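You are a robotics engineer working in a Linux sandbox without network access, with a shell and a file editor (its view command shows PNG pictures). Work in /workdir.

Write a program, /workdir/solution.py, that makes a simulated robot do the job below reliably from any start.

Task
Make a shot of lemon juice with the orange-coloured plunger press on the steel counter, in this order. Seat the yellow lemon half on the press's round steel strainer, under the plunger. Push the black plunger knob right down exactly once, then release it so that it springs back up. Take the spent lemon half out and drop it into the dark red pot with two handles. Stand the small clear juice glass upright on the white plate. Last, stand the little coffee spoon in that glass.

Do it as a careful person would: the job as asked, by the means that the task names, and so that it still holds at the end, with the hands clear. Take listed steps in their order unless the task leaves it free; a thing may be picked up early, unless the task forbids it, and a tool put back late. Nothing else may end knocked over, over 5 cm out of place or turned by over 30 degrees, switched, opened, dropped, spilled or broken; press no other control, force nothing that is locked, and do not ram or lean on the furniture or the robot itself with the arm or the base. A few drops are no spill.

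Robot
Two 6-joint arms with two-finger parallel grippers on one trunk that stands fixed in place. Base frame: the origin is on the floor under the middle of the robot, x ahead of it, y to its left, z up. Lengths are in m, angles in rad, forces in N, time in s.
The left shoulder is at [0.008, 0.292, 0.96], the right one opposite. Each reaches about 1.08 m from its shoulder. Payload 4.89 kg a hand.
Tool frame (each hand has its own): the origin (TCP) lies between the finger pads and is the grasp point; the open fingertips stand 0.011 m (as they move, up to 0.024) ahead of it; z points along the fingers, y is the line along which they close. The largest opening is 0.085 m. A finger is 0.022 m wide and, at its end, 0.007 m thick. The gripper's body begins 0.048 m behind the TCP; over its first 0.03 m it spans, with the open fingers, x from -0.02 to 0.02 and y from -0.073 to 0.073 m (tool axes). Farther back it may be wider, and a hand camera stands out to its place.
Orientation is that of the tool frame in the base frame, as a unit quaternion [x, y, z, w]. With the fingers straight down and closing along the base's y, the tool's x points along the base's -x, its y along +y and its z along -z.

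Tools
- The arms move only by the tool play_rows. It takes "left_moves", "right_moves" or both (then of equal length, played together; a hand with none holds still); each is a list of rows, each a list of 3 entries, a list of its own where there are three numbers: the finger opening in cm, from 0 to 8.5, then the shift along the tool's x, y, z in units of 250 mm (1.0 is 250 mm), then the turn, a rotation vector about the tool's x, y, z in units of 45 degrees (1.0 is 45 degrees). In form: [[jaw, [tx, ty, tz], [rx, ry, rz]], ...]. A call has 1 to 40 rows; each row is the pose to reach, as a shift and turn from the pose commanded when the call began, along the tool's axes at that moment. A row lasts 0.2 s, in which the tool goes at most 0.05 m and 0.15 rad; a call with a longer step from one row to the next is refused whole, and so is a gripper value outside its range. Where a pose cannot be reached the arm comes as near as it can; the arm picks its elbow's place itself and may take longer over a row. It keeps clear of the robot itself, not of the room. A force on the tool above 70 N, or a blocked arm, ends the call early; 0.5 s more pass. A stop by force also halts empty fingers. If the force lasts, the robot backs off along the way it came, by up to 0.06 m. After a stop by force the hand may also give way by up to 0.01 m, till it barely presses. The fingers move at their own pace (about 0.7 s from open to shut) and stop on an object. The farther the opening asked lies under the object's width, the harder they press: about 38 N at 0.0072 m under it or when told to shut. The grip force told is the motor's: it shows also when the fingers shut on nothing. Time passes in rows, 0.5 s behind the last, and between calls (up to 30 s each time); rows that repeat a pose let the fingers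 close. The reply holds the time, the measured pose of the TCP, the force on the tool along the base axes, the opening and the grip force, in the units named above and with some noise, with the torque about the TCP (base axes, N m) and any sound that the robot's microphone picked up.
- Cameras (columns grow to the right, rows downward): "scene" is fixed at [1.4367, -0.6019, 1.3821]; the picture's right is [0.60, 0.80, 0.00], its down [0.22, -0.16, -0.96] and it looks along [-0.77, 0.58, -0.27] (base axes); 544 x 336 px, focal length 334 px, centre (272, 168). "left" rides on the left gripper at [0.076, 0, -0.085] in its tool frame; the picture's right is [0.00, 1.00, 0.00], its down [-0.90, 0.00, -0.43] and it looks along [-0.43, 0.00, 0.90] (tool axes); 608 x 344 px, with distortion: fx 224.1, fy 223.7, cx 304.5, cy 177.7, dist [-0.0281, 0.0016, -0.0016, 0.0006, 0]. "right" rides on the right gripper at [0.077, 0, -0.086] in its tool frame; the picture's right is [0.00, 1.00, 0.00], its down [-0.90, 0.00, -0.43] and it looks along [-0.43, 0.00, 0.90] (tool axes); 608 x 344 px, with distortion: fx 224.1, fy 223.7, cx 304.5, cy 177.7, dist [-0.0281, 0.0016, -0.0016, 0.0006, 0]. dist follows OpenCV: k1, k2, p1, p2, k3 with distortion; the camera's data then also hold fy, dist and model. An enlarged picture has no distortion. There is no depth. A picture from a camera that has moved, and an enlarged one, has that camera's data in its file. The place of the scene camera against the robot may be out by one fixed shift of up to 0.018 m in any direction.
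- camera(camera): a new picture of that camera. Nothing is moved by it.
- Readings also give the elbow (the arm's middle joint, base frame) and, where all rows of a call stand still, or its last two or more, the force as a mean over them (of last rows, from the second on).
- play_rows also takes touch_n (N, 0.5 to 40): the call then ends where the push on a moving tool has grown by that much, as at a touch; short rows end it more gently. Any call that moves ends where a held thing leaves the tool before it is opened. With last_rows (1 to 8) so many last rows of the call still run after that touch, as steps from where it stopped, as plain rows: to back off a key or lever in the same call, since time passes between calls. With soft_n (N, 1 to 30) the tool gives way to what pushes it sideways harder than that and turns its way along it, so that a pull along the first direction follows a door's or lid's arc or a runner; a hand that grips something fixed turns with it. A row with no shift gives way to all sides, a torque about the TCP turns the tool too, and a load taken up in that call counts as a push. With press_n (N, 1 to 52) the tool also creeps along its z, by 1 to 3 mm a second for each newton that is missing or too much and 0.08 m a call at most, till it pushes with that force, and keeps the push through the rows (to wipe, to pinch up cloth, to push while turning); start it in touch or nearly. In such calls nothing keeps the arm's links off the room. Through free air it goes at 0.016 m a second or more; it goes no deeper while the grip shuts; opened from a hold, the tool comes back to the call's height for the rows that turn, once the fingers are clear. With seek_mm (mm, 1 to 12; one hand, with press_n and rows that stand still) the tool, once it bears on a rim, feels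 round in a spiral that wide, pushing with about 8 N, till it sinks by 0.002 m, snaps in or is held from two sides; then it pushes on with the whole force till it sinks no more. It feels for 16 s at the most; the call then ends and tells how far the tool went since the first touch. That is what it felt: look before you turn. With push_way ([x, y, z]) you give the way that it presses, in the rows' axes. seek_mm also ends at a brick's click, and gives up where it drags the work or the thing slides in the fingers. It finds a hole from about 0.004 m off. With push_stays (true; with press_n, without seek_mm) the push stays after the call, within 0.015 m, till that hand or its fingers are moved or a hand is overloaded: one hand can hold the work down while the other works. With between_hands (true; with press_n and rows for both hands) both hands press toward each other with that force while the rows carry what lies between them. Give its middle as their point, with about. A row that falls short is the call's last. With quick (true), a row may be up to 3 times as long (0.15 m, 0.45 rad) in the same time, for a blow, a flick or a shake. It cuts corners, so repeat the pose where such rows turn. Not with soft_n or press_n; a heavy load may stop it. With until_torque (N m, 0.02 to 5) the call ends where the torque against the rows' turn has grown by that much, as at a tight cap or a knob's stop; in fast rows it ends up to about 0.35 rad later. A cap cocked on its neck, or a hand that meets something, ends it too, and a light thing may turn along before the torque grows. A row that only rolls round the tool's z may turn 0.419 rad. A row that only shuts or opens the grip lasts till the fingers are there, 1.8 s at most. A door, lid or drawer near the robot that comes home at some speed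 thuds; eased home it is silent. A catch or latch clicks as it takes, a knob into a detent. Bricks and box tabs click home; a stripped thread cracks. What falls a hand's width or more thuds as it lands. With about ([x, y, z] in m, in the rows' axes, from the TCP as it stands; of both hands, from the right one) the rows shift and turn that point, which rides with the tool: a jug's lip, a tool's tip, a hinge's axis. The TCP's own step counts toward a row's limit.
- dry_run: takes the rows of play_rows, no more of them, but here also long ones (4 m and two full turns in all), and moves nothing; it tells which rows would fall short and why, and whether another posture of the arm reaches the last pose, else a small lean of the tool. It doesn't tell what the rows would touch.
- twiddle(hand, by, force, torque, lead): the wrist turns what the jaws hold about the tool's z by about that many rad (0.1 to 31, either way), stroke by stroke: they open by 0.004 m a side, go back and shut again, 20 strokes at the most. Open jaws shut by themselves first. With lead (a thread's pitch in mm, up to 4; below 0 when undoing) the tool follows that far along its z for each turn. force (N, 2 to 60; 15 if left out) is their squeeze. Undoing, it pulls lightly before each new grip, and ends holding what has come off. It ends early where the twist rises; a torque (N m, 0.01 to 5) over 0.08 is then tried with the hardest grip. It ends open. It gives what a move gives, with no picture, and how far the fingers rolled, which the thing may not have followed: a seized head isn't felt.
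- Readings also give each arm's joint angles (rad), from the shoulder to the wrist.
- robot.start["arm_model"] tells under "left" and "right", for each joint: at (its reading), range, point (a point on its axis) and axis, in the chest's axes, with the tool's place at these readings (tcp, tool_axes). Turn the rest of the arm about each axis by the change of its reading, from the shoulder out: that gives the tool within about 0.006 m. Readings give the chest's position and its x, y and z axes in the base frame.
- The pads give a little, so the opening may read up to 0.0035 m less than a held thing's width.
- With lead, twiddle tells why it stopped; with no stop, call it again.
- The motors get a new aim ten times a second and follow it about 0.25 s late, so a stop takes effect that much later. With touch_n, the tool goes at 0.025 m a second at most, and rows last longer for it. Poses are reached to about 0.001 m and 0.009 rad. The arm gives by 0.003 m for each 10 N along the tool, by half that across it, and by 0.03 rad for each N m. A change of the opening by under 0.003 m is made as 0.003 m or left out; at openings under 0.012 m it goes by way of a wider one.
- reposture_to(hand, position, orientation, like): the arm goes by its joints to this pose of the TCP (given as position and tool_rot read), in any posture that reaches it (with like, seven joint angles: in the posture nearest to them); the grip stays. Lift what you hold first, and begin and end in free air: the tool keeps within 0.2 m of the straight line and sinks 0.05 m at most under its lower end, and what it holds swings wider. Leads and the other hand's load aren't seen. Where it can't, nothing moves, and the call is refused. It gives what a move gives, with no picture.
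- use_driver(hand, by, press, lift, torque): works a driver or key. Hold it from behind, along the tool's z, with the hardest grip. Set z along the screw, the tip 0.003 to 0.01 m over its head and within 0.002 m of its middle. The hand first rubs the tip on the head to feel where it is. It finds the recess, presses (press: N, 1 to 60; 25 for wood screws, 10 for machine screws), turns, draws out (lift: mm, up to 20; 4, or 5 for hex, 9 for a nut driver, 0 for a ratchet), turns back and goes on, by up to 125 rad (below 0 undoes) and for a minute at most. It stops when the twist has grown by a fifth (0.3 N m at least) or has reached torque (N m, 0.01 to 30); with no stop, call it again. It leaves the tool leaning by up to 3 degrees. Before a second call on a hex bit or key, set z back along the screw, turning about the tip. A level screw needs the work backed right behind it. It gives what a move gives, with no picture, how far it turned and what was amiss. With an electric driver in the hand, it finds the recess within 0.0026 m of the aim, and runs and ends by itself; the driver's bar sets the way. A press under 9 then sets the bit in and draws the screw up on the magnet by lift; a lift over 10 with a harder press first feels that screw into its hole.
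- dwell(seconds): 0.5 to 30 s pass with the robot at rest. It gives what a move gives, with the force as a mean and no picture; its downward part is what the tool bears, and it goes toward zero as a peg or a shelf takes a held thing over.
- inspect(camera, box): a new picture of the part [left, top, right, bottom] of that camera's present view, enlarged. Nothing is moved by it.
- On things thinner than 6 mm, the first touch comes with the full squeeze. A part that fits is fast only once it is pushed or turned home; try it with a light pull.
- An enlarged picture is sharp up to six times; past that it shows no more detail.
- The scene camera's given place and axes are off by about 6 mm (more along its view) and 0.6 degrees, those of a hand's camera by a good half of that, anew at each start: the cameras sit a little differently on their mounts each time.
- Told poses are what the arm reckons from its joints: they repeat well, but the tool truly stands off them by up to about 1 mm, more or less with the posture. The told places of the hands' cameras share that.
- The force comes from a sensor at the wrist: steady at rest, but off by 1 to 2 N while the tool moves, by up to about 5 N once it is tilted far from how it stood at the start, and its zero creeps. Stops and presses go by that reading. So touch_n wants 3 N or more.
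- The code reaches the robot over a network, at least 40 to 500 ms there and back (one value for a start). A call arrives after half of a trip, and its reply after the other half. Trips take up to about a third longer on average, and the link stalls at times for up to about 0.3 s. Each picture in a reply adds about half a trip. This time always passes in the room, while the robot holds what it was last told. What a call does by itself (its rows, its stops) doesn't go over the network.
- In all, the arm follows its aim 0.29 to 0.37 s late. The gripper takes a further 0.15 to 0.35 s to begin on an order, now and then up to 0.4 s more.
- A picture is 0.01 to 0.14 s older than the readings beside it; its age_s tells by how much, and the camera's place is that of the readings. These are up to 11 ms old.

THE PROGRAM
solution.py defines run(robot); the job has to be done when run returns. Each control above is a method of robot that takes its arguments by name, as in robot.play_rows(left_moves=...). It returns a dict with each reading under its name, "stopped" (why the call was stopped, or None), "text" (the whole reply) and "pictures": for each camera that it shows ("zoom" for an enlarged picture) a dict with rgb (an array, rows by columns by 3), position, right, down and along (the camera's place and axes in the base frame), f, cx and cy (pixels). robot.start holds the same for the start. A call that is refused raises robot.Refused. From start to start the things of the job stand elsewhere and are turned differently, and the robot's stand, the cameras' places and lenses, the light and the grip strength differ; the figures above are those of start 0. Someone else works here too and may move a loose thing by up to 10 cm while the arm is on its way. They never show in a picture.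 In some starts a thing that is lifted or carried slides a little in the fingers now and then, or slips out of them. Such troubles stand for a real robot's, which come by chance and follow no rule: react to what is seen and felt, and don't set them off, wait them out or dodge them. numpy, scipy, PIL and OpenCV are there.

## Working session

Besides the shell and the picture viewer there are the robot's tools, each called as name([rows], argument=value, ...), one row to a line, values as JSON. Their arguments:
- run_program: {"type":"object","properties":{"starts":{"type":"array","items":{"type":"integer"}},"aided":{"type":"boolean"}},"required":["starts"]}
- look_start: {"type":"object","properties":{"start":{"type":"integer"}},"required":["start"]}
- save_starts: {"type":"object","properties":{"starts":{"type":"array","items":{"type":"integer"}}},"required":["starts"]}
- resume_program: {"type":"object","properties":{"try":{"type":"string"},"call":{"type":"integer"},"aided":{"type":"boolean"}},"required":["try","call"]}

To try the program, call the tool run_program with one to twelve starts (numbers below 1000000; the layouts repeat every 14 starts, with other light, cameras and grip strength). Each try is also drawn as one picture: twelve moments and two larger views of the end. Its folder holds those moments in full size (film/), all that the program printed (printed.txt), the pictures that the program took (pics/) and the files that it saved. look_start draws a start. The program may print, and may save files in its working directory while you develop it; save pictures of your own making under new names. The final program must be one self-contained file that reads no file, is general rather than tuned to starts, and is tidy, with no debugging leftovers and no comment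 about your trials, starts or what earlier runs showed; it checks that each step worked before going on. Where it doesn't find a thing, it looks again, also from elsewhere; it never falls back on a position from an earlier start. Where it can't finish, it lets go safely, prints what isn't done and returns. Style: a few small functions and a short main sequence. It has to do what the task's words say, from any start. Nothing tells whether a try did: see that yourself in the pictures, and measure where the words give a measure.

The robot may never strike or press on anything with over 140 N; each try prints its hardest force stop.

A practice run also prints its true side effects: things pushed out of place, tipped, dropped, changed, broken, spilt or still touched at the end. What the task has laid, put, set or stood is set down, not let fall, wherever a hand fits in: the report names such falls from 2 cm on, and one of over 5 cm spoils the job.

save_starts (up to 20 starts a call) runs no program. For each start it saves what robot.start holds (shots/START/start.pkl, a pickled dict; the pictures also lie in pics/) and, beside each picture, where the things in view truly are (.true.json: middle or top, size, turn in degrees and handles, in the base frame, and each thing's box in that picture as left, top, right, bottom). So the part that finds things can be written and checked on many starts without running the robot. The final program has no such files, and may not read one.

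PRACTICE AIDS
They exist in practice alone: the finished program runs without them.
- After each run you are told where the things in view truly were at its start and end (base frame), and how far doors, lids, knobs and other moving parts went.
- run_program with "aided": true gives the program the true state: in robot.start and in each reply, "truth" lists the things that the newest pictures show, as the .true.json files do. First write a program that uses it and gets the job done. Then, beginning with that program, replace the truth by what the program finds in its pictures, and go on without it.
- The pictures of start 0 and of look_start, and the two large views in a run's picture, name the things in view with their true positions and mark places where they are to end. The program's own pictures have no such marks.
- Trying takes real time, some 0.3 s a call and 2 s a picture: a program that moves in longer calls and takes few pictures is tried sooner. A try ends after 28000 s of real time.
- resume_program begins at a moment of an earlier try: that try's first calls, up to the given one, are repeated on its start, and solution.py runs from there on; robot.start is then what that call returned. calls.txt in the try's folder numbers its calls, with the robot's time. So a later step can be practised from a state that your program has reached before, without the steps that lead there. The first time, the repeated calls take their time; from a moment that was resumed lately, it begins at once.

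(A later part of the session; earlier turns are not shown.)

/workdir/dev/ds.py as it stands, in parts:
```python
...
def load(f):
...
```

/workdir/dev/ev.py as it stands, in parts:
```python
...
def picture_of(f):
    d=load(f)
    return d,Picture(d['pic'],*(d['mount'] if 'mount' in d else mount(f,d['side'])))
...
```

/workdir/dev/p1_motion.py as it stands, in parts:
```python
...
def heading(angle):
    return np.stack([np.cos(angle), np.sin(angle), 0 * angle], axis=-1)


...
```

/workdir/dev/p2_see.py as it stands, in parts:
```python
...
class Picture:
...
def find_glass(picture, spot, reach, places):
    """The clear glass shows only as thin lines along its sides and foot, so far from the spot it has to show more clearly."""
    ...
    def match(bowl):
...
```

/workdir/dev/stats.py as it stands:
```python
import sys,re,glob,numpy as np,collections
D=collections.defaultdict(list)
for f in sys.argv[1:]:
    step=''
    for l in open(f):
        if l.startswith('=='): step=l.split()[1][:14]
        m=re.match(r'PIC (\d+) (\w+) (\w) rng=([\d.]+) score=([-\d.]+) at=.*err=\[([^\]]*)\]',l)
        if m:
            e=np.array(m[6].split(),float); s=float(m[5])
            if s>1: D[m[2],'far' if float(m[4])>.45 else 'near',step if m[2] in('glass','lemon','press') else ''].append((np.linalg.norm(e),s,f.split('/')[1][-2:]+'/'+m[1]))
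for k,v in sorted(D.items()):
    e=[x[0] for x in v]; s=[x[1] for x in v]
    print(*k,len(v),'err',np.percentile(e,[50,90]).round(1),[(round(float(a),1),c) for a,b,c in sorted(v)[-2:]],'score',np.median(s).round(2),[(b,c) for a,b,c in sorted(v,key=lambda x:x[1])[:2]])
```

```bash
cd /workdir; grep -H -E "WRONG|MISSED" runs/022_*/log.txt | sed 's/runs.022_//; s/.log.txt//' | cut -c1-170; python dev/stats.py runs/022_*/log.txt
```

```text
start41:PIC 58 lemon l rng=0.56 score=0.00 at=[0.69  0.357 0.88 ] err=  MISSED
start41:PIC 70 glass l rng=0.18 score=1.90 at=[0.848 0.109 0.892] err=[-84.4  18.8   0. ]  WRONG
start42:PIC 61 glass l rng=0.18 score=2.47 at=[0.798 0.052 0.892] err=[-84.6  13.8   0. ]  WRONG
start42:PIC 67 glass l rng=0.19 score=2.37 at=[ 0.803 -0.014  0.88 ] err=[-79.5 -52.1 -12. ]  WRONG
start44:PIC 25 glass l rng=0.23 score=2.19 at=[ 0.929 -0.057  0.892] err=[ 26.9 -29.    0. ]  WRONG
start44:PIC 28 glass r rng=0.81 score=1.37 at=[ 0.927 -0.073  0.892] err=[ 25.3 -45.4   0. ]  WRONG
start44:PIC 98 spoon r rng=0.18 score=0.83 at=[ 0.855 -0.376  0.88   0.07 ] err=[ 3.3 14.4  0. ]  MISSED
start44:PIC 99 spoon l rng=1.12 score=0.70 at=[ 0.897 -0.408  0.88  -2.106] err=[ 44.7 -16.7   0. ]  MISSED
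start44:PIC 105 spoon r rng=0.67 score=0.97 at=[ 0.853 -0.39   0.88   1.908] err=[1.4 1.1 0. ]  MISSED
start44:PIC 107 spoon r rng=0.67 score=0.76 at=[ 0.85 -0.4   0.88 -0.39] err=[-2.3 -9.   0. ]  MISSED
start44:PIC 111 spoon r rng=0.40 score=0.77 at=[ 0.848 -0.393  0.88  -0.197] err=[-3.8 -2.1  0. ]  MISSED
start44:PIC 113 spoon r rng=0.31 score=1.08 at=[ 0.859 -0.389  0.88  -2.49 ] err=[7.4 1.9 0. ]  WRONG
start45:PIC 64 glass r rng=0.18 score=2.95 at=[ 0.766 -0.002  0.892] err=[-64.1   8.2   0. ]  WRONG
start45:PIC 70 glass r rng=0.18 score=2.90 at=[ 0.766 -0.002  0.892] err=[-64.3   7.6   0. ]  WRONG
start45:PIC 76 glass r rng=0.18 score=2.82 at=[ 0.766 -0.001  0.892] err=[-64.1   8.5   0. ]  WRONG
start48:PIC 60 glass r rng=0.18 score=2.81 at=[ 0.873 -0.093  0.892] err=[-60.1  16.8   0. ]  WRONG
start51:PIC 19 press l rng=0.75 score=0.98 at=[0.831 0.043 0.892] err=[1.3 2.7 0. ]  MISSED
glass far push_the_plung 24 err [ 5.4 11. ] [(12.7, '51/37'), (14.7, '43/37')] score 2.3 [(1.51, '44/47'), (1.54, '49/34')]
glass far put_the_glass_ 14 err [ 4.9 13.4] [(15.0, '43/22'), (52.0, '44/28')] score 2.36 [(1.15, '42/22'), (1.29, '49/22')]
glass far see_the_juice_ 12 err [ 5.1 12.9] [(12.9, '41/44'), (18.9, '40/44')] score 2.48 [(1.67, '44/53'), (1.9, '49/40')]
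glass far stand_the_glas 19 err [ 4.8 13.2] [(13.6, '41/73'), (14.7, '50/59')] score 2.36 [(1.17, '42/70'), (1.66, '41/73')]
glass far stand_the_spoo 26 err [ 8.1 11.7] [(13.0, '47/72'), (15.1, '45/95')] score 2.96 [(1.41, '51/70'), (2.54, '45/95')]
glass near find_the_press 12 err [2.1 3.7] [(3.8, '40/17'), (4.1, '48/17')] score 2.68 [(1.54, '42/17'), (1.57, '44/17')]
glass near put_the_glass_ 26 err [2.6 6.7] [(7.1, '48/24'), (39.6, '44/25')] score 2.28 [(1.62, '42/24'), (1.63, '48/24')]
glass near stand_the_glas 50 err [ 3.3 64.6] [(86.5, '41/70'), (95.8, '42/67')] score 2.49 [(1.56, '49/55'), (1.8, '44/79')]
lemon far drop_the_lemon 15 err [ 5.9 10.4] [(11.7, '48/49'), (12.8, '47/49')] score 1.86 [(1.52, '48/49'), (1.54, '50/51')]
lemon far push_the_plung 24 err [ 6.9 12.4] [(13.6, '48/39'), (13.6, '40/40')] score 1.7 [(1.48, '43/35'), (1.51, '43/36')]
lemon far seat_the_lemon 15 err [3.  4.8] [(5.1, '48/30'), (5.9, '50/33')] score 2.84 [(2.6, '50/33'), (2.79, '46/30')]
lemon far see_the_juice_ 12 err [ 5.8 11.4] [(11.6, '48/46'), (11.9, '47/46')] score 1.87 [(1.49, '50/48'), (1.55, '48/46')]
lemon near drop_the_lemon 28 err [4.2 6.5] [(6.7, '44/60'), (7.5, '42/54')] score 2.49 [(1.5, '41/64'), (1.54, '45/57')]
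lemon near seat_the_lemon 24 err [2.  2.7] [(2.9, '48/35'), (3.2, '51/31')] score 2.39 [(1.53, '46/35'), (1.66, '47/35')]
plate far  127 err [4.8 7.8] [(14.0, '45/8'), (15.3, '48/8')] score 2.0 [(1.32, '45/84'), (1.32, '51/59')]
pot far  114 err [4.4 9.3] [(12.1, '42/14'), (14.4, '40/14')] score 2.5 [(2.33, '51/54'), (2.34, '42/57')]
pot near  24 err [4.9 7.6] [(7.9, '47/52'), (8.4, '50/54')] score 1.59 [(1.19, '51/52'), (1.33, '50/56')]
press far find_the_press 40 err [6.1 9.7] [(10.6, '41/18'), (13.9, '48/5')] score 1.7 [(1.31, '46/18'), (1.38, '42/19')]
press near find_the_press 12 err [2.7 4.5] [(4.6, '40/16'), (4.7, '48/16')] score 2.22 [(1.76, '48/16'), (2.07, '51/16')]
spoon far  18 err [2.5 5.7] [(5.7, '48/72'), (10.8, '41/82')] score 1.33 [(1.07, '44/96'), (1.13, '47/67')]
spoon near  14 err [1.3 4.5] [(4.8, '46/71'), (7.6, '44/113')] score 1.36 [(1.02, '44/115'), (1.08, '44/113')]
```

```bash
cd /workdir; sed -n '/== push_the/,/== drop/p' runs/022_start51/log.txt | cut -c1-220
```

```text
== push_the_plunger_once
  t=149.8 r p=[ 0.4695 -0.3994  1.3009] err=[-0.5  0.6  0.9] F=[0.  0.4 1.4] w=0.0851 g=0.1   
PIC 32 plate r rng=0.75 score=2.00 at=[ 0.898 -0.152  0.88 ] err=[-5.8 -6.   0. ]  
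  t=151.6 l p=[0.4697 0.4005 1.2999] err=[-0.3  0.5 -0.1] F=[ 1.2 -1.4 -3.6] w=0.0851 g=0.1   
PIC 33 pot l rng=0.59 score=2.50 at=[0.736 0.291 0.88 ] err=[-2.1  1.3  0. ]  
  t=153.4 r p=[ 0.4709 -0.4001  1.2999] err=[ 0.9 -0.1 -0.1] F=[-0.3  0.1  2. ] w=0.0851 g=0.1   
PIC 34 glass r rng=0.81 score=2.22 at=[0.839 0.046 0.892] err=[9.3 6.  0. ]  
PIC 35 lemon r rng=0.74 score=1.52 at=[0.839 0.041 1.034] err=[6.7 1.6 0. ]  
plan left False [-20  15] gaps 0.032 0.119
  t=160.2 l p=[0.7063 0.2041 1.3359] err=[-0.8 -1.3 -1.2] F=[ 3.4 -2.8 -5.8] w=0.0 g=25.4   
  t=162.4 l p=[0.7188 0.0802 1.3369] err=[-0.9 -0.4  0.1] F=[ 3.4 -3.1 -6.7] w=0.0 g=25.3   
  t=163.4 l p=[0.72   0.0801 1.3366] err=[ 0.3 -0.5 -0.2] F=[ 3.4 -3.5 -6.5] w=0.0 g=25.2   
  t=164.9 l p=[0.8136 0.0468 1.3377] err=[-0.1  0.4  0.9] F=[ 3.5 -3.5 -6.9] w=0.0 g=24.8   
PIC 36 lemon r rng=0.74 score=1.56 at=[0.839 0.04  1.034] err=[6.9 0.8 0. ]  
PIC 37 glass r rng=0.81 score=2.31 at=[0.841 0.047 0.892] err=[10.8  6.7  0. ]  
  t=170.1 l p=[0.8134 0.0473 1.3076] err=[-0.2  0.5  9.9] F=[ 4.6 -3.8 -4.7] w=0.0 g=20.9 {'touch_n': 3} stopped in row 13 (left hand): the force on the tool changed by as much as was asked; the  
  t=172.5 l p=[0.8128 0.0471 1.2541] err=[-0.6 -0.2  4.5] F=[ 4.2 -4.3  3.9] w=0.0 g=20.9   
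  t=174.3 l p=[0.8129 0.047  1.2477] err=[-0.1  0.1  1.6] F=[ 5.5 -4.5  5.8] w=0.0 g=20.4   
  t=176.1 l p=[0.8126 0.0473 1.2456] err=[-0.9  0.6  5.9] F=[ 9.5 -5.8 17.8] w=0.0 g=20.9   
  t=178.0 l p=[0.8125 0.0475 1.2439] err=[-1.9  0.9  6.3] F=[ 7.3 -4.5 28.3] w=0.0 g=21.1   
  t=179.8 l p=[0.8121 0.0474 1.241 ] err=[-1.5  0.2  5.1] F=[ 7.2 -5.1 36.5] w=0.0 g=20.8   
  t=181.6 l p=[0.8119 0.0476 1.2382] err=[-1.3  0.7  5.2] F=[ 6.8 -3.4 44.2] w=0.0 g=21.7   
  t=183.5 l p=[0.8118 0.0475 1.2354] err=[-1.1 -0.1  5.2] F=[11.1 -6.7 52.7] w=0.0 g=20.8   
  t=185.1 l p=[0.8117 0.0475 1.2334] err=[-2.4  1.   3.7] F=[ 7.1 -4.4 58.8] w=0.0 g=21.0   
  t=186.3 l p=[0.8115 0.0473 1.2324] err=[-1.3  0.1  2.3] F=[ 5.1 -2.3 62.6] w=0.0 g=20.7   
  t=187.4 l p=[0.8115 0.0475 1.2379] err=[-0.5 -0.2  7.3] F=[ 4.9 -4.1  5.6] w=0.0 g=21.0  stopped in row 1 (left hand): the force on the tool passed its limit at 72 N (the readings 
  t=189.5 l p=[0.813  0.0478 1.2918] err=[ 1.5  0.3 -5.5] F=[ 2.1 -4.4 -3.2] w=0.0 g=20.9   
  t=192.5 l p=[0.7217 0.0797 1.335 ] err=[ 2.  -0.9 -1.8] F=[ 4.  -4.  -6.7] w=0.0 g=25.0   
  t=195.1 l p=[0.7217 0.0796 1.3352] err=[ 0.  -0.1  0.2] F=[ 3.6 -3.7 -6.5] w=0.0848 g=0.1   
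  t=200.1 l p=[0.6315 0.1121 1.3719] err=[ 0.5 -0.3  0.4] F=[ 3.9 -3.6 -7. ] w=0.0848 g=0.1 {'touch_n': 10}  
  t=205.4 l p=[0.5021 0.3897 1.3067] err=[-1.3 -0.1  0. ] F=[ 1.7 -1.7 -3.8] w=0.0848 g=0.1   
  t=206.8 l p=[0.4701 0.4003 1.3004] err=[0.1 0.3 0.4] F=[ 1.5 -1.1 -3.5] w=0.0848 g=0.1   
  t=207.8 l p=[0.4699 0.4    1.2995] err=[-0.1  0.  -0.5] F=[ 1.2 -1.6 -3.5] w=0.0848 g=0.1   
  t=209.3 r p=[ 0.4703 -0.4002  1.3   ] err=[ 0.3 -0.2  0. ] F=[-0.9  0.9  1.6] w=0.0851 g=0.0   
PIC 38 plate r rng=0.75 score=2.00 at=[ 0.899 -0.153  0.88 ] err=[-5.1 -6.7  0. ]  
PIC 39 pot l rng=0.59 score=2.50 at=[0.735 0.29  0.88 ] err=[-2.8 -0.2  0. ]  
== see_the_juice_and_the_plunger_up
PIC 40 plate r rng=0.75 score=2.00 at=[ 0.9   -0.153  0.88 ] err=[-4.4 -6.9  0. ]  
PIC 41 pot l rng=0.59 score=2.50 at=[0.735 0.29  0.88 ] err=[-2.8 -0.2  0. ]  
  t=212.6 r p=[ 0.4701 -0.3997  1.3004] err=[0.1 0.3 0.4] F=[-0.9  0.3  0.9] w=0.0851 g=0.0   
PIC 42 glass r rng=0.81 score=2.53 at=[0.835 0.039 0.892] err=[ 4.6 -0.7  0. ]  
PIC 43 juice r True
PIC 44 lemon r rng=0.73 score=1.94 at=[0.832 0.034 1.034] err=[ 0.4 -4.9  1. ]  
== drop_the_lemon_into_the_pot
```

```bash
cd /workdir; cat dev/show.py | head -50; python dev/show.py 2 runs/022_start41/070_glass.pkl runs/022_start42/061_glass.pkl runs/022_start45/064_glass.pkl runs/022_start48/060_glass.pkl runs/022_start44/025_glass.pkl runs/022_start44/028_glass.pkl
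```

```text
"""show.py cols files: dumped pictures with the true (green) and found (red) places."""
import sys; sys.path.insert(0,'dev')
from ev import *
tiles=[]; cols=int(sys.argv[1])
for f in sys.argv[2:]:
    d,pic=picture_of(f); im=np.ascontiguousarray(d['pic']['rgb'][...,::-1]); n=d['label'] if d['label'] in d['P'] else 'glass'
    def draw(p,c):
        pts={'glass':np.vstack([p[:3]+0.027*AROUND[::3],p[:3]+0.033*AROUND[::3]+0.1*UP]),'lemon':p[:3]+0.029*AROUND[::3],'plate':p[:3]+0.107*AROUND+0.028*UP,'pot':p[:3]+0.1*AROUND+0.12*UP,'press':p[:3]+0.087*AROUND}.get(n)
        if n=='spoon': pts=spoon_sides(p).reshape(-1,3)[::3]
        for q in pic.pixels(pts):
            if abs(q)<3000: cv2.circle(im,(int(round(q.real)),int(round(q.imag))),1,c,-1)
    if os.environ.get('BARE') is None:
        draw(d['P'][n],(0,255,0))
        if isinstance(d.get('result'),tuple): draw(d['result'][1],(0,0,255))
    im=cv2.resize(im,(608,344)); cv2.putText(im,f[5:-4],(3,12),0,0.4,(255,0,255),1); tiles.append(im)
while len(tiles)%cols: tiles.append(tiles[0]*0)
cv2.imwrite('/tmp/a.png',np.vstack([np.hstack(tiles[i:i+cols]) for i in range(0,len(tiles),cols)]))
```

View /tmp/a.png

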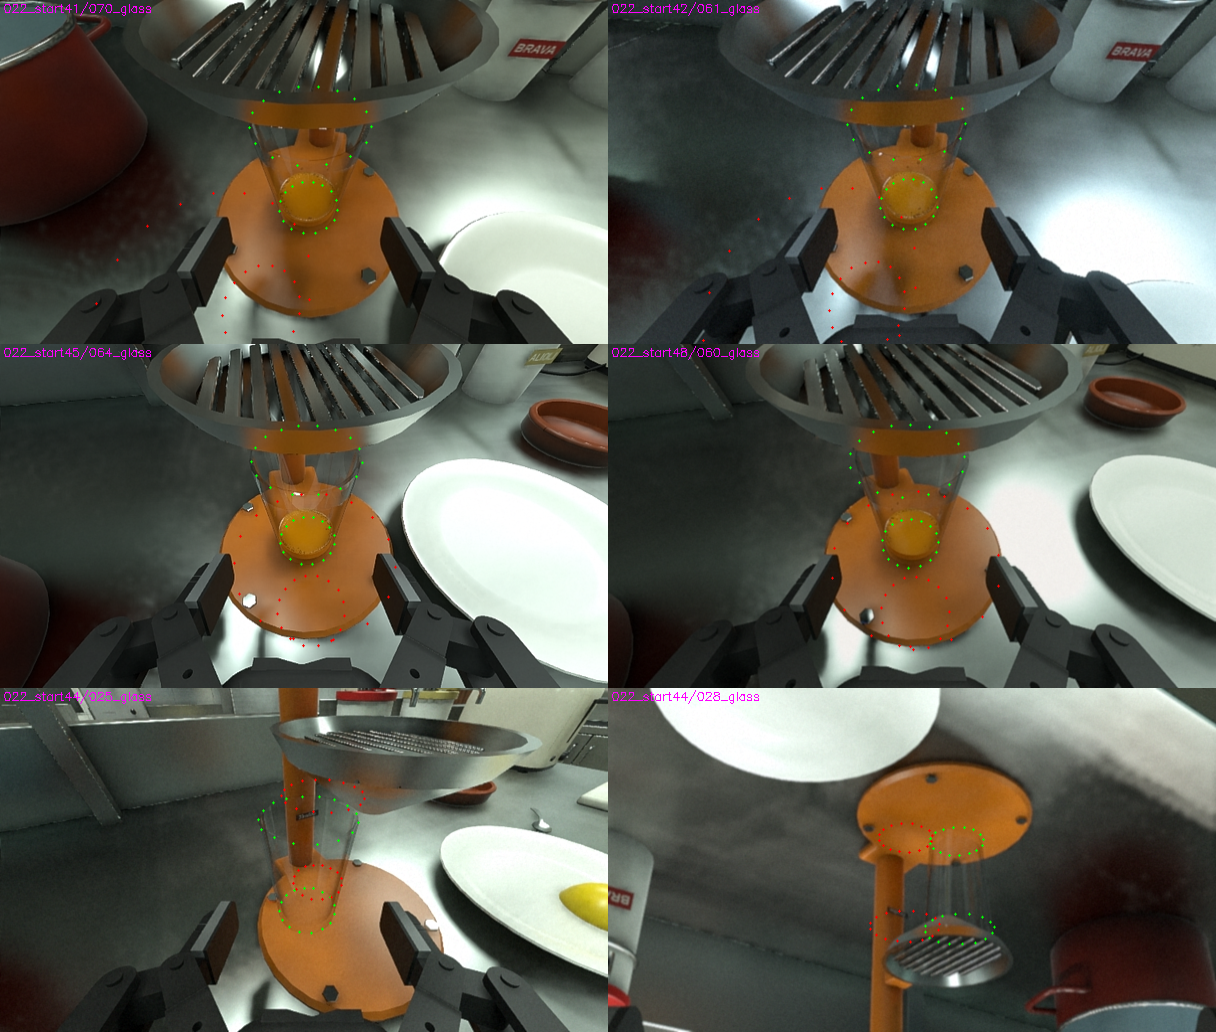

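```bash
cd /workdir; cat dev/ev.py | head -40; cat > dev/gl4.py <<'E'
import sys,glob,re; sys.path.insert(0,'dev')
from ev import *
rows=[]
for log in sorted(glob.glob('runs/022_*/log.txt')):
    L=[l for l in open(log) if l.startswith('PIC')]
    prev=None
    for l in L:
        m=re.match(r'PIC (\d+) glass (\w) rng=([\d.]+)',l)
        if m and prev and int(m[1])==int(prev[1])+1 and m[2]==prev[2] and float(m[3])<0.25 and float(prev[3])<0.35 and float(prev[3])>float(m[3]):
            f=log.replace('log.txt',f'{int(m[1]):03d}_glass.pkl'); d,pic=picture_of(f)
            s,p=find_glass(pic,d['spot'],0.01,d['places'])
            fake=[find_glass(pic,d['P']['glass']+r*heading(a),0.01,d['places'])[0] for r in (0.03,0.05,0.08) for a in np.arange(8)*np.pi/4]
            print(f[9:],m[3],'first err',((d['spot']-d['P']['glass'])[:2]*1000).round(1),'narrow',round(s,2),((p-d['P']['glass'])[:2]*1000).round(1),'elsewhere >1:',sum(x>1 for x in fake),'/24')
        prev=m
E
python dev/gl4.py
```

```text
"""ev.py name glob... : run a finder on dumped pictures and compare with the truth."""
import sys, os, time; sys.path.insert(0,'dev')
from ds import *
exec(open('dev/p1_motion.py').read()+open('dev/p2_see.py').read())
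_m={}
def mount(f,side):
    key=os.path.dirname(f),side
    if key not in _m:
        _m[key]=EYE,EYE_AXES
        for g in sorted(glob.glob(key[0]+'/*.pkl')):
            e=load(g)
            if e['side']==side and e['width']>.084 and (e['pic']['f']<260 or e['label']=='fingers'):
                _m[key]=EYE+camera_shift(Picture(e['pic'],EYE,EYE_AXES))[1],EYE_AXES; break
    return _m[key]
def picture_of(f):
    d=load(f)
    return d,Picture(d['pic'],*(d['mount'] if 'mount' in d else mount(f,d['side'])))
if __name__=='__main__':
    name=sys.argv[1]; rng=np.random.default_rng(0)
    for f in sys.argv[2:]:
        d,pic=picture_of(f); P=d['P']; t=P[name]
        uv=pic.pixels(t[:3]); vis=0<uv.real<608 and 0<uv.imag<346
        if not vis: continue
        spot=at(t[:3]+rng.uniform(-.06,.06,3),COUNTER); t0=time.time()
        s,p=FINDERS[name](pic,spot,0.13,P)
        e=(p-t)[:3]*1000
        print(f[5:],d['side'][0],'rng %.2f'%np.linalg.norm(pic.eye-t[:3]),'score %.2f'%s,'err',e.round(1),*(['yaw %.0f'%(((p[3]-t[3])/DEG+180)%360-180)] if name=='spoon' else []),'%.1fs'%(time.time()-t0),'  <<<<' if np.linalg.norm(e)>12 else '')
start40/025_glass.pkl 0.21 first err [-3.1  3.9] narrow 2.64 [-0.   3.6] elsewhere >1: 4 /24
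start40/061_glass.pkl 0.21 first err [3.3 1.5] narrow 2.19 [5.  3.1] elsewhere >1: 2 /24
start41/025_glass.pkl 0.21 first err [-0.7  0.2] narrow 2.9 [ 0.9 -0.2] elsewhere >1: 7 /24
start41/070_glass.pkl 0.18 first err [5.3 1.9] narrow 1.95 [-0.4  1. ] elsewhere >1: 2 /24
start41/076_glass.pkl 0.20 first err [1.6 0.1] narrow 2.37 [ 0.7 -0.3] elsewhere >1: 6 /24
start42/025_glass.pkl 0.20 first err [ 1.8 -2.6] narrow 1.89 [-2.2 -1.5] elsewhere >1: 0 /24
start42/061_glass.pkl 0.18 first err [7.2 0.7] narrow 1.77 [-0.1 -0.4] elsewhere >1: 3 /24
start42/067_glass.pkl 0.19 first err [ 0.1 -1. ] narrow 2.02 [3.8 1.4] elsewhere >1: 2 /24
start42/073_glass.pkl 0.21 first err [-1.5 -0.6] narrow 2.19 [ 5.6 -3. ] elsewhere >1: 2 /24
start43/056_glass.pkl 0.21 first err [-2.1  0.9] narrow 2.34 [0.7 1.8] elsewhere >1: 2 /24
start44/025_glass.pkl 0.23 first err [ 1.3 -1.4] narrow 2.22 [ 0.2 -1. ] elsewhere >1: 7 /24
start44/034_glass.pkl 0.21 first err [ 1.5 -2.3] narrow 2.23 [-0.1 -1.4] elsewhere >1: 7 /24
start44/079_glass.pkl 0.21 first err [10.   1.1] narrow 1.8 [5.7 1.4] elsewhere >1: 2 /24
start45/064_glass.pkl 0.18 first err [-0.4  1.8] narrow 2.68 [-2.1  1.4] elsewhere >1: 5 /24
start45/070_glass.pkl 0.18 first err [0.1 0.7] narrow 2.77 [-1.5  1.1] elsewhere >1: 4 /24
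start45/076_glass.pkl 0.18 first err [-0.4  0.9] narrow 2.84 [-2.1  1.3] elsewhere >1: 4 /24
start45/082_glass.pkl 0.21 first err [-0.1  1.3] narrow 2.65 [-1.   0.9] elsewhere >1: 4 /24
start46/025_glass.pkl 0.21 first err [-0.2 -0.6] narrow 2.56 [-0.5 -0.2] elsewhere >1: 4 /24
start46/060_glass.pkl 0.21 first err [ 0.4 -0.6] narrow 2.53 [ 6. -1.] elsewhere >1: 1 /24
start47/025_glass.pkl 0.20 first err [-0.7 -6.6] narrow 2.65 [-1.1 -5. ] elsewhere >1: 6 /24
start47/060_glass.pkl 0.21 first err [-0.6 -1.8] narrow 2.36 [-1.1 -0.9] elsewhere >1: 5 /24
start48/025_glass.pkl 0.21 first err [-6.  -3.8] narrow 2.51 [ 0.9 -2.1] elsewhere >1: 6 /24
start48/060_glass.pkl 0.18 first err [-0.5 -3. ] narrow 2.27 [ 1.9 -3.4] elsewhere >1: 5 /24
start48/066_glass.pkl 0.21 first err [-0.1 -2.5] narrow 2.39 [ 7.  -1.4] elsewhere >1: 2 /24
start49/056_glass.pkl 0.21 first err [ 0.8 -1.2] narrow 2.12 [6.4 1.9] elsewhere >1: 1 /24
start50/062_glass.pkl 0.21 first err [4.  0.1] narrow 2.78 [ 6.4 -0.2] elsewhere >1: 5 /24
start51/058_glass.pkl 0.20 first err [0.6 2. ] narrow 2.53 [1.  1.1] elsewhere >1: 4 /24
```

```bash
cd /workdir; sed -n '/== stand_the_spoon/,$p' runs/022_start44/log.txt | cut -c1-190 | head -90
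```

```text
== stand_the_spoon_in_the_glass
PIC 82 plate r rng=0.65 score=2.00 at=[ 0.793 -0.272  0.88 ] err=[-5.5 -2.1  0. ]  
  t=559.7 l p=[0.47   0.4    1.2999] err=[ 0.   0.  -0.1] F=[-0.4 -0.7 -0.9] w=0.0853 g=0.0   
PIC 83 pot l rng=0.78 score=2.45 at=[0.986 0.323 0.88 ] err=[10.4  0.3  0. ]  
PIC 84 glass r rng=0.63 score=3.05 at=[ 0.776 -0.275  0.889] err=[-7.1 -3.9  0. ]  
  t=563.6 r p=[ 0.4692 -0.4001  1.3001] err=[-0.8 -0.1  0.1] F=[0.5 0.1 0.9] w=0.0853 g=0.0   
PIC 85 spoon r rng=0.68 score=1.40 at=[ 0.861 -0.441  0.88   1.955] err=[2.6 0.5 0. ]  
  t=567.3 r p=[ 0.4708 -0.3995  1.3003] err=[0.8 0.5 0.3] F=[ 0.4 -0.1  1.6] w=0.0853 g=0.1   
PIC 86 spoon r rng=0.68 score=1.36 at=[ 0.86  -0.441  0.88   1.943] err=[1.5 0.1 0. ]  
  t=570.5 r p=[ 0.4696 -0.4003  1.3001] err=[-0.4 -0.3  0.1] F=[0.1 0.2 2.1] w=0.0853 g=0.0   
PIC 87 spoon r rng=0.74 score=0.46 at=[ 0.635  0.043  0.88  -1.641] err=  
PIC 88 spoon l rng=0.62 score=0.54 at=[0.638 0.092 0.88  1.588] err=  
plan right False [57] gaps 0.071 0.103
  t=578.9 r p=[ 0.7091 -0.5151  1.1707] err=[1.  0.5 0.2] F=[0.2 0.2 0.8] w=0.0853 g=0.0   
  t=583.0 r p=[ 0.8684 -0.5186  0.9632] err=[-0.5 -0.4 -0.2] F=[-0.1  0.2  0.4] w=0.0853 g=0.0   
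  t=584.1 r p=[ 0.8689 -0.5181  0.963 ] err=[ 0.   0.1 -0.4] F=[ 0.  -0.3  0.5] w=0.0853 g=0.0   
PIC 89 fingers r trust=0.60 [ 0.  -0.6 -5.3]
PIC 90 spoon r rng=0.17 score=1.30 at=[ 0.859 -0.441  0.88   1.99 ] err=[-0.1  0.8  0. ]  
  t=587.6 r p=[ 0.8937 -0.5195  0.929 ] err=[-0.1  0.2  0.6] F=[0.  0.4 0. ] w=0.0252 g=0.1   
  t=589.3 r p=[ 0.8939 -0.5201  0.9089] err=[ 0.1 -0.4 -0.5] F=[0.5 0.5 0.9] w=0.0252 g=0.0 {'touch_n': 6}  
  t=592.1 r p=[ 0.8939 -0.5197  0.9031] err=[ 0.1 -0.   3.7] F=[ 0.3 -0.1  1.4] w=0.0252 g=0.1 {'touch_n': 3} stopped in row 10 (right hand): the force on the tool changed by as much as was 
  t=593.2 r p=[ 0.8939 -0.5195  0.9042] err=[0.  0.2 0.1] F=[ 0.3 -0.2  0.1] w=0.0252 g=0.1   
  t=595.2 r p=[ 0.8939 -0.5194  0.9042] err=[0.  0.1 0. ] F=[ 0.2 -0.1  0.4] w=0.0 g=15.8   
  t=597.9 r p=[ 0.8939 -0.5194  0.9043] err=[0.  0.  0.1] F=[ 0.  -0.1  0.4] w=0.0848 g=0.1   
  t=603.2 r p=[ 0.8937 -0.5194  1.0135] err=[ 0.   0.3 -0.8] F=[0.3 0.2 0.2] w=0.0848 g=0.0 {'touch_n': 10}  
  t=608.6 r p=[ 0.7142 -0.5081  1.2386] err=[ 0.7 -0.6  0.7] F=[ 0.8 -0.3  0.5] w=0.0848 g=0.0   
  t=614.0 r p=[ 0.502  -0.4207  1.3044] err=[-0.7 -0.4 -1.1] F=[ 0.8 -0.1  1.7] w=0.0848 g=0.1   
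  t=615.6 r p=[ 0.47   -0.4005  1.3005] err=[ 0.  -0.5  0.5] F=[ 0.7 -0.2  1.6] w=0.0848 g=0.1   
  t=616.7 r p=[ 0.4694 -0.3997  1.3004] err=[-0.6  0.3  0.4] F=[ 0.5 -0.7  1.7] w=0.0848 g=0.0   
PIC 91 plate r rng=0.65 score=2.00 at=[ 0.793 -0.272  0.88 ] err=[-5.5 -2.1  0. ]  
PIC 92 pot l rng=0.78 score=2.44 at=[0.986 0.323 0.88 ] err=[10.4 -0.4  0. ]  
PIC 93 glass r rng=0.63 score=3.04 at=[ 0.777 -0.274  0.889] err=[-5.8 -3.2  0. ]  
PIC 94 stood r 0.11856175373319296
  t=621.4 l p=[0.4709 0.3999 1.3005] err=[ 0.9 -0.1  0.5] F=[-0.8 -0.1 -1.3] w=0.0853 g=0.1   
PIC 95 stood l 0.11439055244977511
  t=623.6 r p=[ 0.4707 -0.4005  1.3   ] err=[ 0.7 -0.5  0. ] F=[0.1 0.1 0.7] w=0.0848 g=0.1   
PIC 96 spoon r rng=0.67 score=1.07 at=[ 0.854 -0.393  0.88   1.92 ] err=[ 2.1 -1.9  0. ]  
plan right False [57] gaps 0.071 0.113
  t=630.1 r p=[ 0.7079 -0.4619  1.1919] err=[-0.9  1.1 -1.8] F=[-0.5  0.1  1.4] w=0.0848 g=0.2   
  t=634.7 r p=[ 0.8584 -0.4724  0.9637] err=[-0.4  0.1  0.3] F=[0.6 0.4 0.5] w=0.0848 g=0.0   
  t=635.8 r p=[ 0.8583 -0.4722  0.963 ] err=[-0.5  0.3 -0.4] F=[ 0.1 -0.3  0.4] w=0.0848 g=0.1   
PIC 97 fingers r trust=0.60 [ 0.  -0.6 -5.3]
PIC 98 spoon r rng=0.18 score=0.83 at=[ 0.855 -0.376  0.88   0.07 ] err=[ 3.3 14.4  0. ]  MISSED
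PIC 99 spoon l rng=1.12 score=0.70 at=[ 0.897 -0.408  0.88  -2.106] err=[ 44.7 -16.7   0. ]  MISSED
  t=641.1 r p=[ 0.8584 -0.4723  0.9631] err=[ 0.1 -0.1  0.1] F=[-0.1 -0.4  0.3] w=0.0848 g=0.1   
  t=646.4 r p=[ 0.8589 -0.4728  1.073 ] err=[ 0.8 -0.  -0.1] F=[ 0.6  0.3 -0.3] w=0.0848 g=0.0 {'touch_n': 10}  
  t=651.8 r p=[ 0.6677 -0.4768  1.2637] err=[ 0.  -0.3 -0.3] F=[ 0.8 -0.1  1.5] w=0.0848 g=0.0   
  t=657.1 r p=[ 0.4707 -0.3992  1.3   ] err=[ 0.7  0.8 -0. ] F=[ 0.9 -0.1  2.1] w=0.0848 g=0.0   
  t=658.2 r p=[ 0.4699 -0.3996  1.3   ] err=[-0.1  0.4  0. ] F=[ 0.8 -0.3  1.6] w=0.0848 g=0.1   
PIC 100 plate r rng=0.65 score=2.00 at=[ 0.793 -0.273  0.88 ] err=[-4.7 -2.8  0. ]  
  t=660.7 l p=[0.4698 0.4    1.3003] err=[-0.2  0.   0.3] F=[-0.3 -0.4 -1.2] w=0.0853 g=0.1   
PIC 101 pot l rng=0.78 score=2.46 at=[0.986 0.321 0.88 ] err=[10.4 -1.9  0. ]  
PIC 102 glass r rng=0.63 score=3.04 at=[ 0.776 -0.275  0.889] err=[-7.3 -3.9  0. ]  
PIC 103 stood r 0.10711487453603627
  t=665.2 l p=[0.4701 0.3999 1.2999] err=[ 0.1 -0.1 -0.1] F=[-0.5  0.  -1.1] w=0.0853 g=0.1   
PIC 104 stood l 0.13652602731424654
  t=667.1 r p=[ 0.47   -0.4001  1.3005] err=[ 0.  -0.1  0.5] F=[0.2 0.1 1.2] w=0.0848 g=0.0   
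PIC 105 spoon r rng=0.67 score=0.97 at=[ 0.853 -0.39   0.88   1.908] err=[1.4 1.1 0. ]  MISSED
  t=670.2 r p=[ 0.4699 -0.3996  1.3005] err=[-0.1  0.4  0.5] F=[0.6 0.3 1.1] w=0.0848 g=0.0   
PIC 106 spoon r rng=0.64 score=0.85 at=[ 0.723 -0.628  0.88  -3.136] err=  
  t=673.5 r p=[ 0.4698 -0.4009  1.3002] err=[-0.2 -0.9  0.2] F=[ 1.  -0.1  1.5] w=0.0848 g=0.1   
PIC 107 spoon r rng=0.67 score=0.76 at=[ 0.85 -0.4   0.88 -0.39] err=[-2.3 -9.   0. ]  MISSED
  t=676.3 r p=[ 0.4701 -0.3994  1.2993] err=[ 0.1  0.6 -0.7] F=[0.7 0.  1.9] w=0.0848 g=0.1   
PIC 108 spoon r rng=0.71 score=0.59 at=[ 0.636  0.004  0.88  -1.629] err=  
  t=679.7 l p=[0.4694 0.3999 1.3003] err=[-0.6 -0.1  0.3] F=[-0.5 -0.3 -1. ] w=0.0853 g=0.0   
PIC 109 spoon l rng=0.61 score=0.55 at=[0.638 0.124 0.88  1.594] err=  
plan right False [ 0 57] gaps 0.151 0.346
  t=686.8 r p=[ 0.5974 -0.4284  1.2168] err=[ 0.1  0.9 -0.2] F=[ 0.5 -0.2  1.6] w=0.0848 g=0.0   
  t=691.8 r p=[ 0.7039 -0.3936  1.1409] err=[-0.  -0.8  0.1] F=[0.2 0.1 1.3] w=0.0848 g=0.0   
  t=692.9 r p=[ 0.7033 -0.3924  1.1404] err=[-0.6  0.4 -0.4] F=[ 0.4 -0.1  1.5] w=0.0848 g=0.0   
PIC 110 fingers r trust=0.60 [ 0.  -0.6 -5.3]
PIC 111 spoon r rng=0.40 score=0.77 at=[ 0.848 -0.393  0.88  -0.197] err=[-3.8 -2.1  0. ]  MISSED
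plan right False [-20  57] gaps 0.028 0.153
  t=701.0 r p=[ 0.6842 -0.3656  1.2016] err=[0.7 0.  0.5] F=[ 1.4 -0.2  1.4] w=0.0848 g=0.0   
  t=706.3 r p=[ 0.6433 -0.342   1.2679] err=[-0.7 -0.1 -0.2] F=[1.4 0.1 2. ] w=0.0848 g=0.0   
  t=711.6 r p=[ 0.6905 -0.3264  1.1057] err=[ 0.6 -0.1  0.1] F=[1.  0.6 2.4] w=0.0848 g=0.1   
  t=714.2 r p=[ 0.6748 -0.3272  0.9502] err=[-0.1  0.4  0.1] F=[1.1 0.6 2.6] w=0.0848 g=0.0   
  t=715.3 r p=[ 0.6748 -0.3273  0.95  ] err=[-0.1  0.3 -0.1] F=[1.3 1.1 2.3] w=0.0848 g=0.0   
PIC 112 fingers r trust=0.60 [ 0.  -0.6 -5.3]
PIC 113 spoon r rng=0.31 score=1.08 at=[ 0.859 -0.389  0.88  -2.49 ] err=[7.4 1.9 0. ]  WRONG
plan right False [57] gaps 0.029 0.071
  t=723.3 r p=[ 0.6397 -0.3293  1.2939] err=[-0.   0.5 -0.4] F=[0.7 0.4 2.1] w=0.0848 g=0.0   
  t=728.6 r p=[ 0.8434 -0.3252  1.144 ] err=[0.4 0.7 0.7] F=[0.6 0.8 0.9] w=0.0848 g=0.0   
  t=733.4 r p=[ 0.9028 -0.3386  0.9639] err=[-0.3  0.4  0.4] F=[-0.1 -0.5  0.5] w=0.0848 g=0.1   
  t=734.5 r p=[ 0.903  -0.339   0.9636] err=[-0.1 -0.   0.1] F=[0.3 0.2 0.8] w=0.0848 g=0.0   
PIC 114 fingers r trust=0.60 [ 0.  -0.6 -5.3]
PIC 115 spoon r rng=0.17 score=1.02 at=[ 0.851 -0.391  0.88   1.961] err=[-1.  -0.3  0. ]  
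  t=741.0 r p=[ 0.8834 -0.4716  0.9278] err=[-0.5 -0.3 -0.6] F=[0.7 0.4 0.2] w=0.0252 g=0.1   
  t=742.7 r p=[ 0.8845 -0.4706  0.9096] err=[0.6 0.7 0.2] F=[0.7 0.1 0.5] w=0.0252 g=0.2 {'touch_n': 6}  
  t=745.5 r p=[ 0.8838 -0.4716  0.9031] err=[-0.1 -0.3  3.7] F=[ 0.6 -0.1  1. ] w=0.0252 g=0.1 {'touch_n': 3} stopped in row 11 (right hand): the force on the tool changed by as much as was 
```

```bash
cd /workdir; sed -n '/== put_the/,/== seat/p' runs/022_start50/log.txt | cut -c1-170 | head -60; python dev/show.py 2 runs/022_start44/{096,098,105,111,113,115}_spoon.pkl
```

```text
== put_the_glass_under_the_spout
PIC 20 plate r rng=0.75 score=2.00 at=[ 0.854 -0.093  0.88 ] err=[-1.8 -5.   0. ]  
  t=87.9 l p=[0.4707 0.3993 1.3001] err=[ 0.7 -0.7  0.1] F=[-0.2  1.8 -1.9] w=0.0853 g=0.1   
PIC 21 pot l rng=0.71 score=2.50 at=[0.896 0.326 0.88 ] err=[-1.8 -0.6  0. ]  
  t=90.5 l p=[0.4694 0.3999 1.2998] err=[-0.6 -0.1 -0.2] F=[ 0.   1.4 -1.5] w=0.0853 g=0.1   
PIC 22 glass l rng=0.79 score=2.66 at=[0.927 0.102 0.892] err=[-5.8  3.6  0. ]  
plan left True [10  8  0] gaps 0.02 0.051
  t=93.4 l p=[0.4702 0.4004 1.3001] err=[0.2 0.4 0.1] F=[ 0.1  1.8 -1.5] w=0.0853 g=0.1   
  t=103.0 l p=[0.7635 0.3033 1.1532] err=[ 1.  -0.2  1.3] F=[-0.5  2.8 -3.2] w=0.0853 g=0.0   
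  t=107.6 l p=[0.8186 0.0768 0.9578] err=[ 1.6  0.3 -0.2] F=[-0.4  2.6 -3.5] w=0.0853 g=0.1   
  t=108.8 l p=[0.8165 0.0763 0.9582] err=[-0.5 -0.2  0.2] F=[-0.4  2.7 -3.9] w=0.0853 g=0.0   
PIC 23 fingers l trust=0.59 [-6.  -2.  -4.7]
PIC 24 glass l rng=0.25 score=2.42 at=[0.932 0.097 0.892] err=[-1.4 -1.3  0. ]  
  t=112.8 l p=[0.8696 0.086  0.9577] err=[ 0.1  0.3 -0.3] F=[-0.6  2.4 -3.9] w=0.0853 g=0.1   
PIC 25 glass l rng=0.25 score=2.21 at=[0.984 0.089 0.892] err=[-6.5 -1.   0. ]  
  t=116.2 l p=[0.8696 0.0859 0.9577] err=[ 0.  -0.1  0. ] F=[-0.5  2.5 -3.8] w=0.0853 g=0.0   
  t=121.4 l p=[0.7722 0.068  0.9821] err=[ 0.1 -0.7  0.5] F=[ 0.   2.5 -4.2] w=0.0853 g=0.0 {'touch_n': 10}  
  t=127.0 l p=[0.697  0.3292 1.1907] err=[0.5 0.3 0.3] F=[-0.1  2.1 -3.6] w=0.0853 g=0.1   
  t=131.5 l p=[0.5003 0.3504 1.3006] err=[0.3 0.4 0.6] F=[ 0.4  2.9 -3.6] w=0.0853 g=0.0   
  t=132.8 l p=[0.4994 0.35   1.2996] err=[-0.6  0.  -0.4] F=[ 0.2  2.2 -3.4] w=0.0853 g=0.1   
  t=134.0 l p=[0.5006 0.3498 1.3003] err=[ 0.6 -0.2  0.3] F=[ 0.2  2.1 -3.6] w=0.0853 g=0.0   
PIC 26 plate r rng=0.75 score=2.00 at=[ 0.854 -0.093  0.88 ] err=[-1.8 -5.   0. ]  
  t=140.1 l p=[0.4699 0.3995 1.2998] err=[-0.1 -0.5 -0.2] F=[ 0.   1.6 -2.1] w=0.0853 g=0.1   
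PIC 27 pot l rng=0.71 score=2.50 at=[0.898 0.327 0.88 ] err=[-0.4 -0.1  0. ]  
  t=142.4 l p=[0.4694 0.4004 1.3002] err=[-0.6  0.4  0.2] F=[ 0.   1.6 -1.6] w=0.0853 g=0.0   
PIC 28 glass l rng=0.84 score=2.49 at=[0.985 0.095 0.892] err=[-6.2  4.7  0. ]  
== seat_the_lemon
```

View /tmp/a.png

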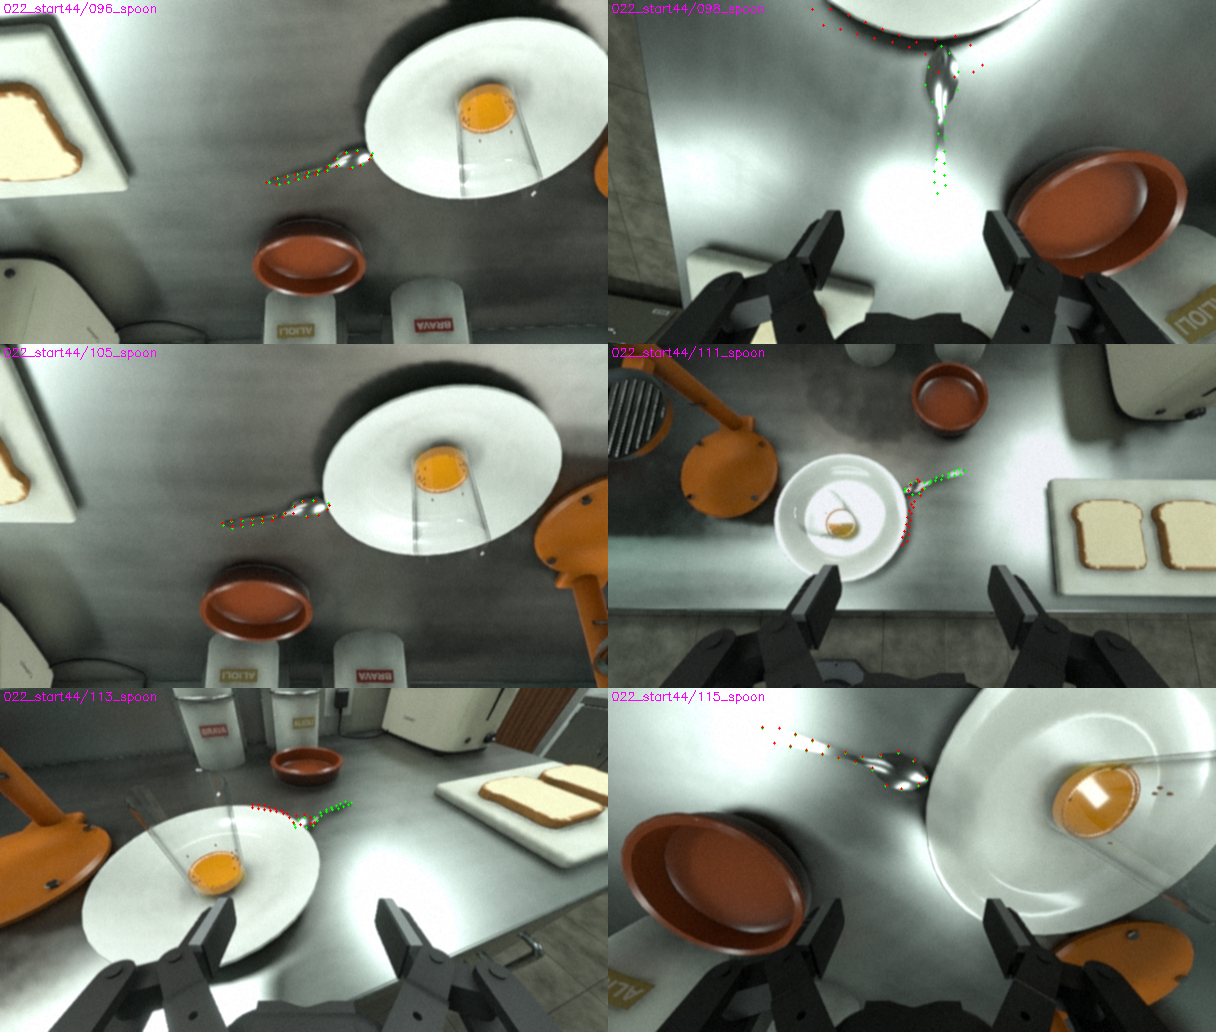

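```bash
cd /workdir; cat dev/sp6.py; ls runs/02[012]*/*_spoon.pkl | wc -l; sed -n 1,30p dev/ds.py
```

```text
import sys; sys.path.insert(0,'dev')
from ev import *
g=[];b=[]
for f in sys.argv[1:]:
    d,pic=picture_of(f); t=d['P'].get('spoon')
    if t is None or 'spot' not in d: continue
    reach=d['reach'] if d['label']=='spoon' else 0.2
    s,p=find_spoon(pic,at(d['spot'],COUNTER),reach,d.get('places',{}))
    e=(p-t)[:3]*1000; dy=((p[3]-t[3])/DEG+180)%360-180; uv=pic.pixels(t[:3]); there=np.abs(t-np.r_[d['spot'][:3],0])[:2].max()<reach and 15<uv.real<593 and 15<uv.imag<330
    good=np.linalg.norm(e)<20 and abs(dy)<15
    (g if good else b).append(round(s,2))
    if (good and s<1.15) or (not good and (s>0.9 or there)): print(f[9:],'there' if there else '',good,round(s,2),p.round(3),e.round(1),round(dy))
print(sorted(g)[:8],np.median(g),sorted(b)[-8:])
197
import pickle, glob, numpy as np, cv2
NAMES = {'press': 'citrus press strainer', 'pot': 'enamel pot', 'plate': 'serving platter', 'lemon': 'lemon half',
         'glass': 'small glass', 'spoon': 'coffee spoon'}
def load(f):
    d = pickle.load(open(f, 'rb')); d['file'] = f
    P = {}
    for n, full in NAMES.items():
        t = d['truth'].get(full)
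        if t is None: continue
        if n == 'press': P[n] = np.array([*t['top'][:2], 0.892])
        elif n == 'spoon': P[n] = np.array([*t['centre'][:2], t['foot_top_z'][0], np.radians(t['yaw'])]) + 0.04*np.array([np.cos(np.radians(t['yaw'])),np.sin(np.radians(t['yaw'])),0,0])
        else: P[n] = np.array([*t['centre'][:2], t['foot_top_z'][0]])
    d['P'] = P
    return d
def proj(pic, pts):
    A = np.array([pic['right'], pic['down'], pic['along']])
    s = (np.asarray(pts) - pic['position']) @ A.T
    return np.array([pic['cx'], pic['cy']]) + pic['f'] * s[..., :2] / s[..., 2:]
def ring(c, r, z, n=48):
    a = np.arange(n) * 2 * np.pi / n
    return np.c_[c[0] + r * np.cos(a), c[1] + r * np.sin(a), np.full(n, z)]
def overlay(d, k=2):
    im = cv2.resize(d['pic']['rgb'], None, fx=k, fy=k, interpolation=cv2.INTER_CUBIC); P = d['P']
    rs = []
    if 'press' in P: rs += [ring(P['press'], .087, .892), ring(P['press'], .087, .88), ring(P['press'], .058, 1.04)]
    if 'plate' in P: rs += [ring(P['plate'], .107, .908)]
    if 'pot' in P: rs += [ring(P['pot'], .1, 1.0)]
    if 'lemon' in P: rs += [ring(P['lemon'], .029, P['lemon'][2])]
    if 'glass' in P: rs += [ring(P['glass'], .027, P['glass'][2], 24), ring(P['glass'], .033, P['glass'][2] + .1, 24)]
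    for r in rs:
```

```bash
cd /workdir; python - <<'E'
import json
for i in (2,5):
    th={}
    for c in ['left','right','scene']:
        for t in json.load(open(f'shots/{i}/pics/000_{c}.true.json'))['things']: th[t['name']]=t
    pr=th['citrus press strainer']['top']
    for n,t in th.items():
        c=t.get('centre') or t.get('top')
        if c and 0.87<c[2]<1.1 and c[1]<pr[1]: print(i,n,[round(c[0]-pr[0],3),round(c[1]-pr[1],3),c[2]],t.get('size'),t.get('yaw'))
E
python - <<'E'
import pickle
d=pickle.load(open('/workdir/runs/022_start44/111_spoon.pkl','rb'))
print(d['seen'])
E
```

```text
2 lemon half [-0.121, -0.219, 0.902] [0.058, 0.058, 0.027] -166.0
2 serving platter [-0.082, -0.21, 0.894] [0.22, 0.209, 0.028] -166.0
2 coffee spoon [-0.005, -0.418, 0.885] [0.119, 0.025, 0.01] 114.0
5 lemon half [-0.135, -0.18, 0.902] [0.058, 0.058, 0.027] 168.0
5 serving platter [-0.096, -0.188, 0.894] [0.22, 0.209, 0.028] 168.0
5 coffee spoon [-0.147, -0.438, 0.885] [0.119, 0.025, 0.01] -159.0
['lemon half', 'citrus press strainer', 'citrus press plunger', 'enamel pot', 'small glass', 'serving platter', 'coffee spoon', 'slice of bread', 'clay dish']
```

```bash
cd /workdir; python - <<'E'
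import pickle,glob
for s in (44,40,47,48):
    fs=sorted(glob.glob(f'/workdir/runs/022_start{s}/*.pkl')); d=pickle.load(open(fs[-1],'rb')); th=d['truth']; pr=th['citrus press strainer']['top']
    for n,t in th.items():
        c=t.get('centre') or t.get('top')
        if c and 0.87<c[2]<1.1 and c[1]<pr[1]-0.1 and n not in('small glass','coffee spoon'): print(s,n,[round(c[0]-pr[0],3),round(c[1]-pr[1],3),c[2]],t.get('size'),t.get('yaw'))
E
```

```text
44 serving platter [-0.082, -0.21, 0.894] [0.22, 0.209, 0.028] -166.0
44 clay dish [0.14, -0.394, 0.896] [0.136, 0.136, 0.033] 90.0
44 slice of bread [-0.111, -0.65, 0.907] None None
44 chopping board [-0.11, -0.72, 0.89] [0.3, 0.2, 0.02] -90.0
44 toaster browning dial [0.102, -0.82, 0.918] None None
44 toaster lever [0.211, -0.79, 1.006] None None
44 toaster [0.242, -0.79, 0.975] [0.17, 0.27, 0.19] -90.0
44 toaster cord [0.34, -0.624, 0.893] None None
40 serving platter [-0.096, -0.244, 0.894] [0.22, 0.209, 0.028] 82.0
40 clay dish [0.14, -0.386, 0.896] [0.136, 0.136, 0.033] 90.0
40 slice of bread [-0.111, -0.785, 0.907] None None
40 chopping board [-0.11, -0.72, 0.89] [0.3, 0.2, 0.02] -90.0
40 toaster [0.242, -0.79, 0.975] [0.17, 0.27, 0.19] -90.0
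40 toaster cord [0.34, -0.624, 0.893] None None
40 toaster plug [0.386, -0.58, 0.968] [0.036, 0.04, 0.043] -90.0
47 serving platter [-0.096, -0.188, 0.894] [0.22, 0.209, 0.028] 168.0
47 clay dish [0.14, -0.438, 0.896] [0.136, 0.136, 0.033] 90.0
47 slice of bread [-0.111, -0.785, 0.907] None None
47 chopping board [-0.11, -0.72, 0.89] [0.3, 0.2, 0.02] -90.0
48 serving platter [-0.086, -0.278, 0.894] [0.22, 0.209, 0.028] 22.0
48 clay dish [0.14, -0.447, 0.896] [0.136, 0.136, 0.033] 90.0
48 slice of bread [-0.111, -0.65, 0.907] None None
48 chopping board [-0.11, -0.72, 0.89] [0.3, 0.2, 0.02] -90.0
48 toaster browning dial [0.102, -0.82, 0.918] None None
48 toaster lever [0.211, -0.79, 1.006] None None
48 toaster cancel button [0.106, -0.76, 0.918] None None
```

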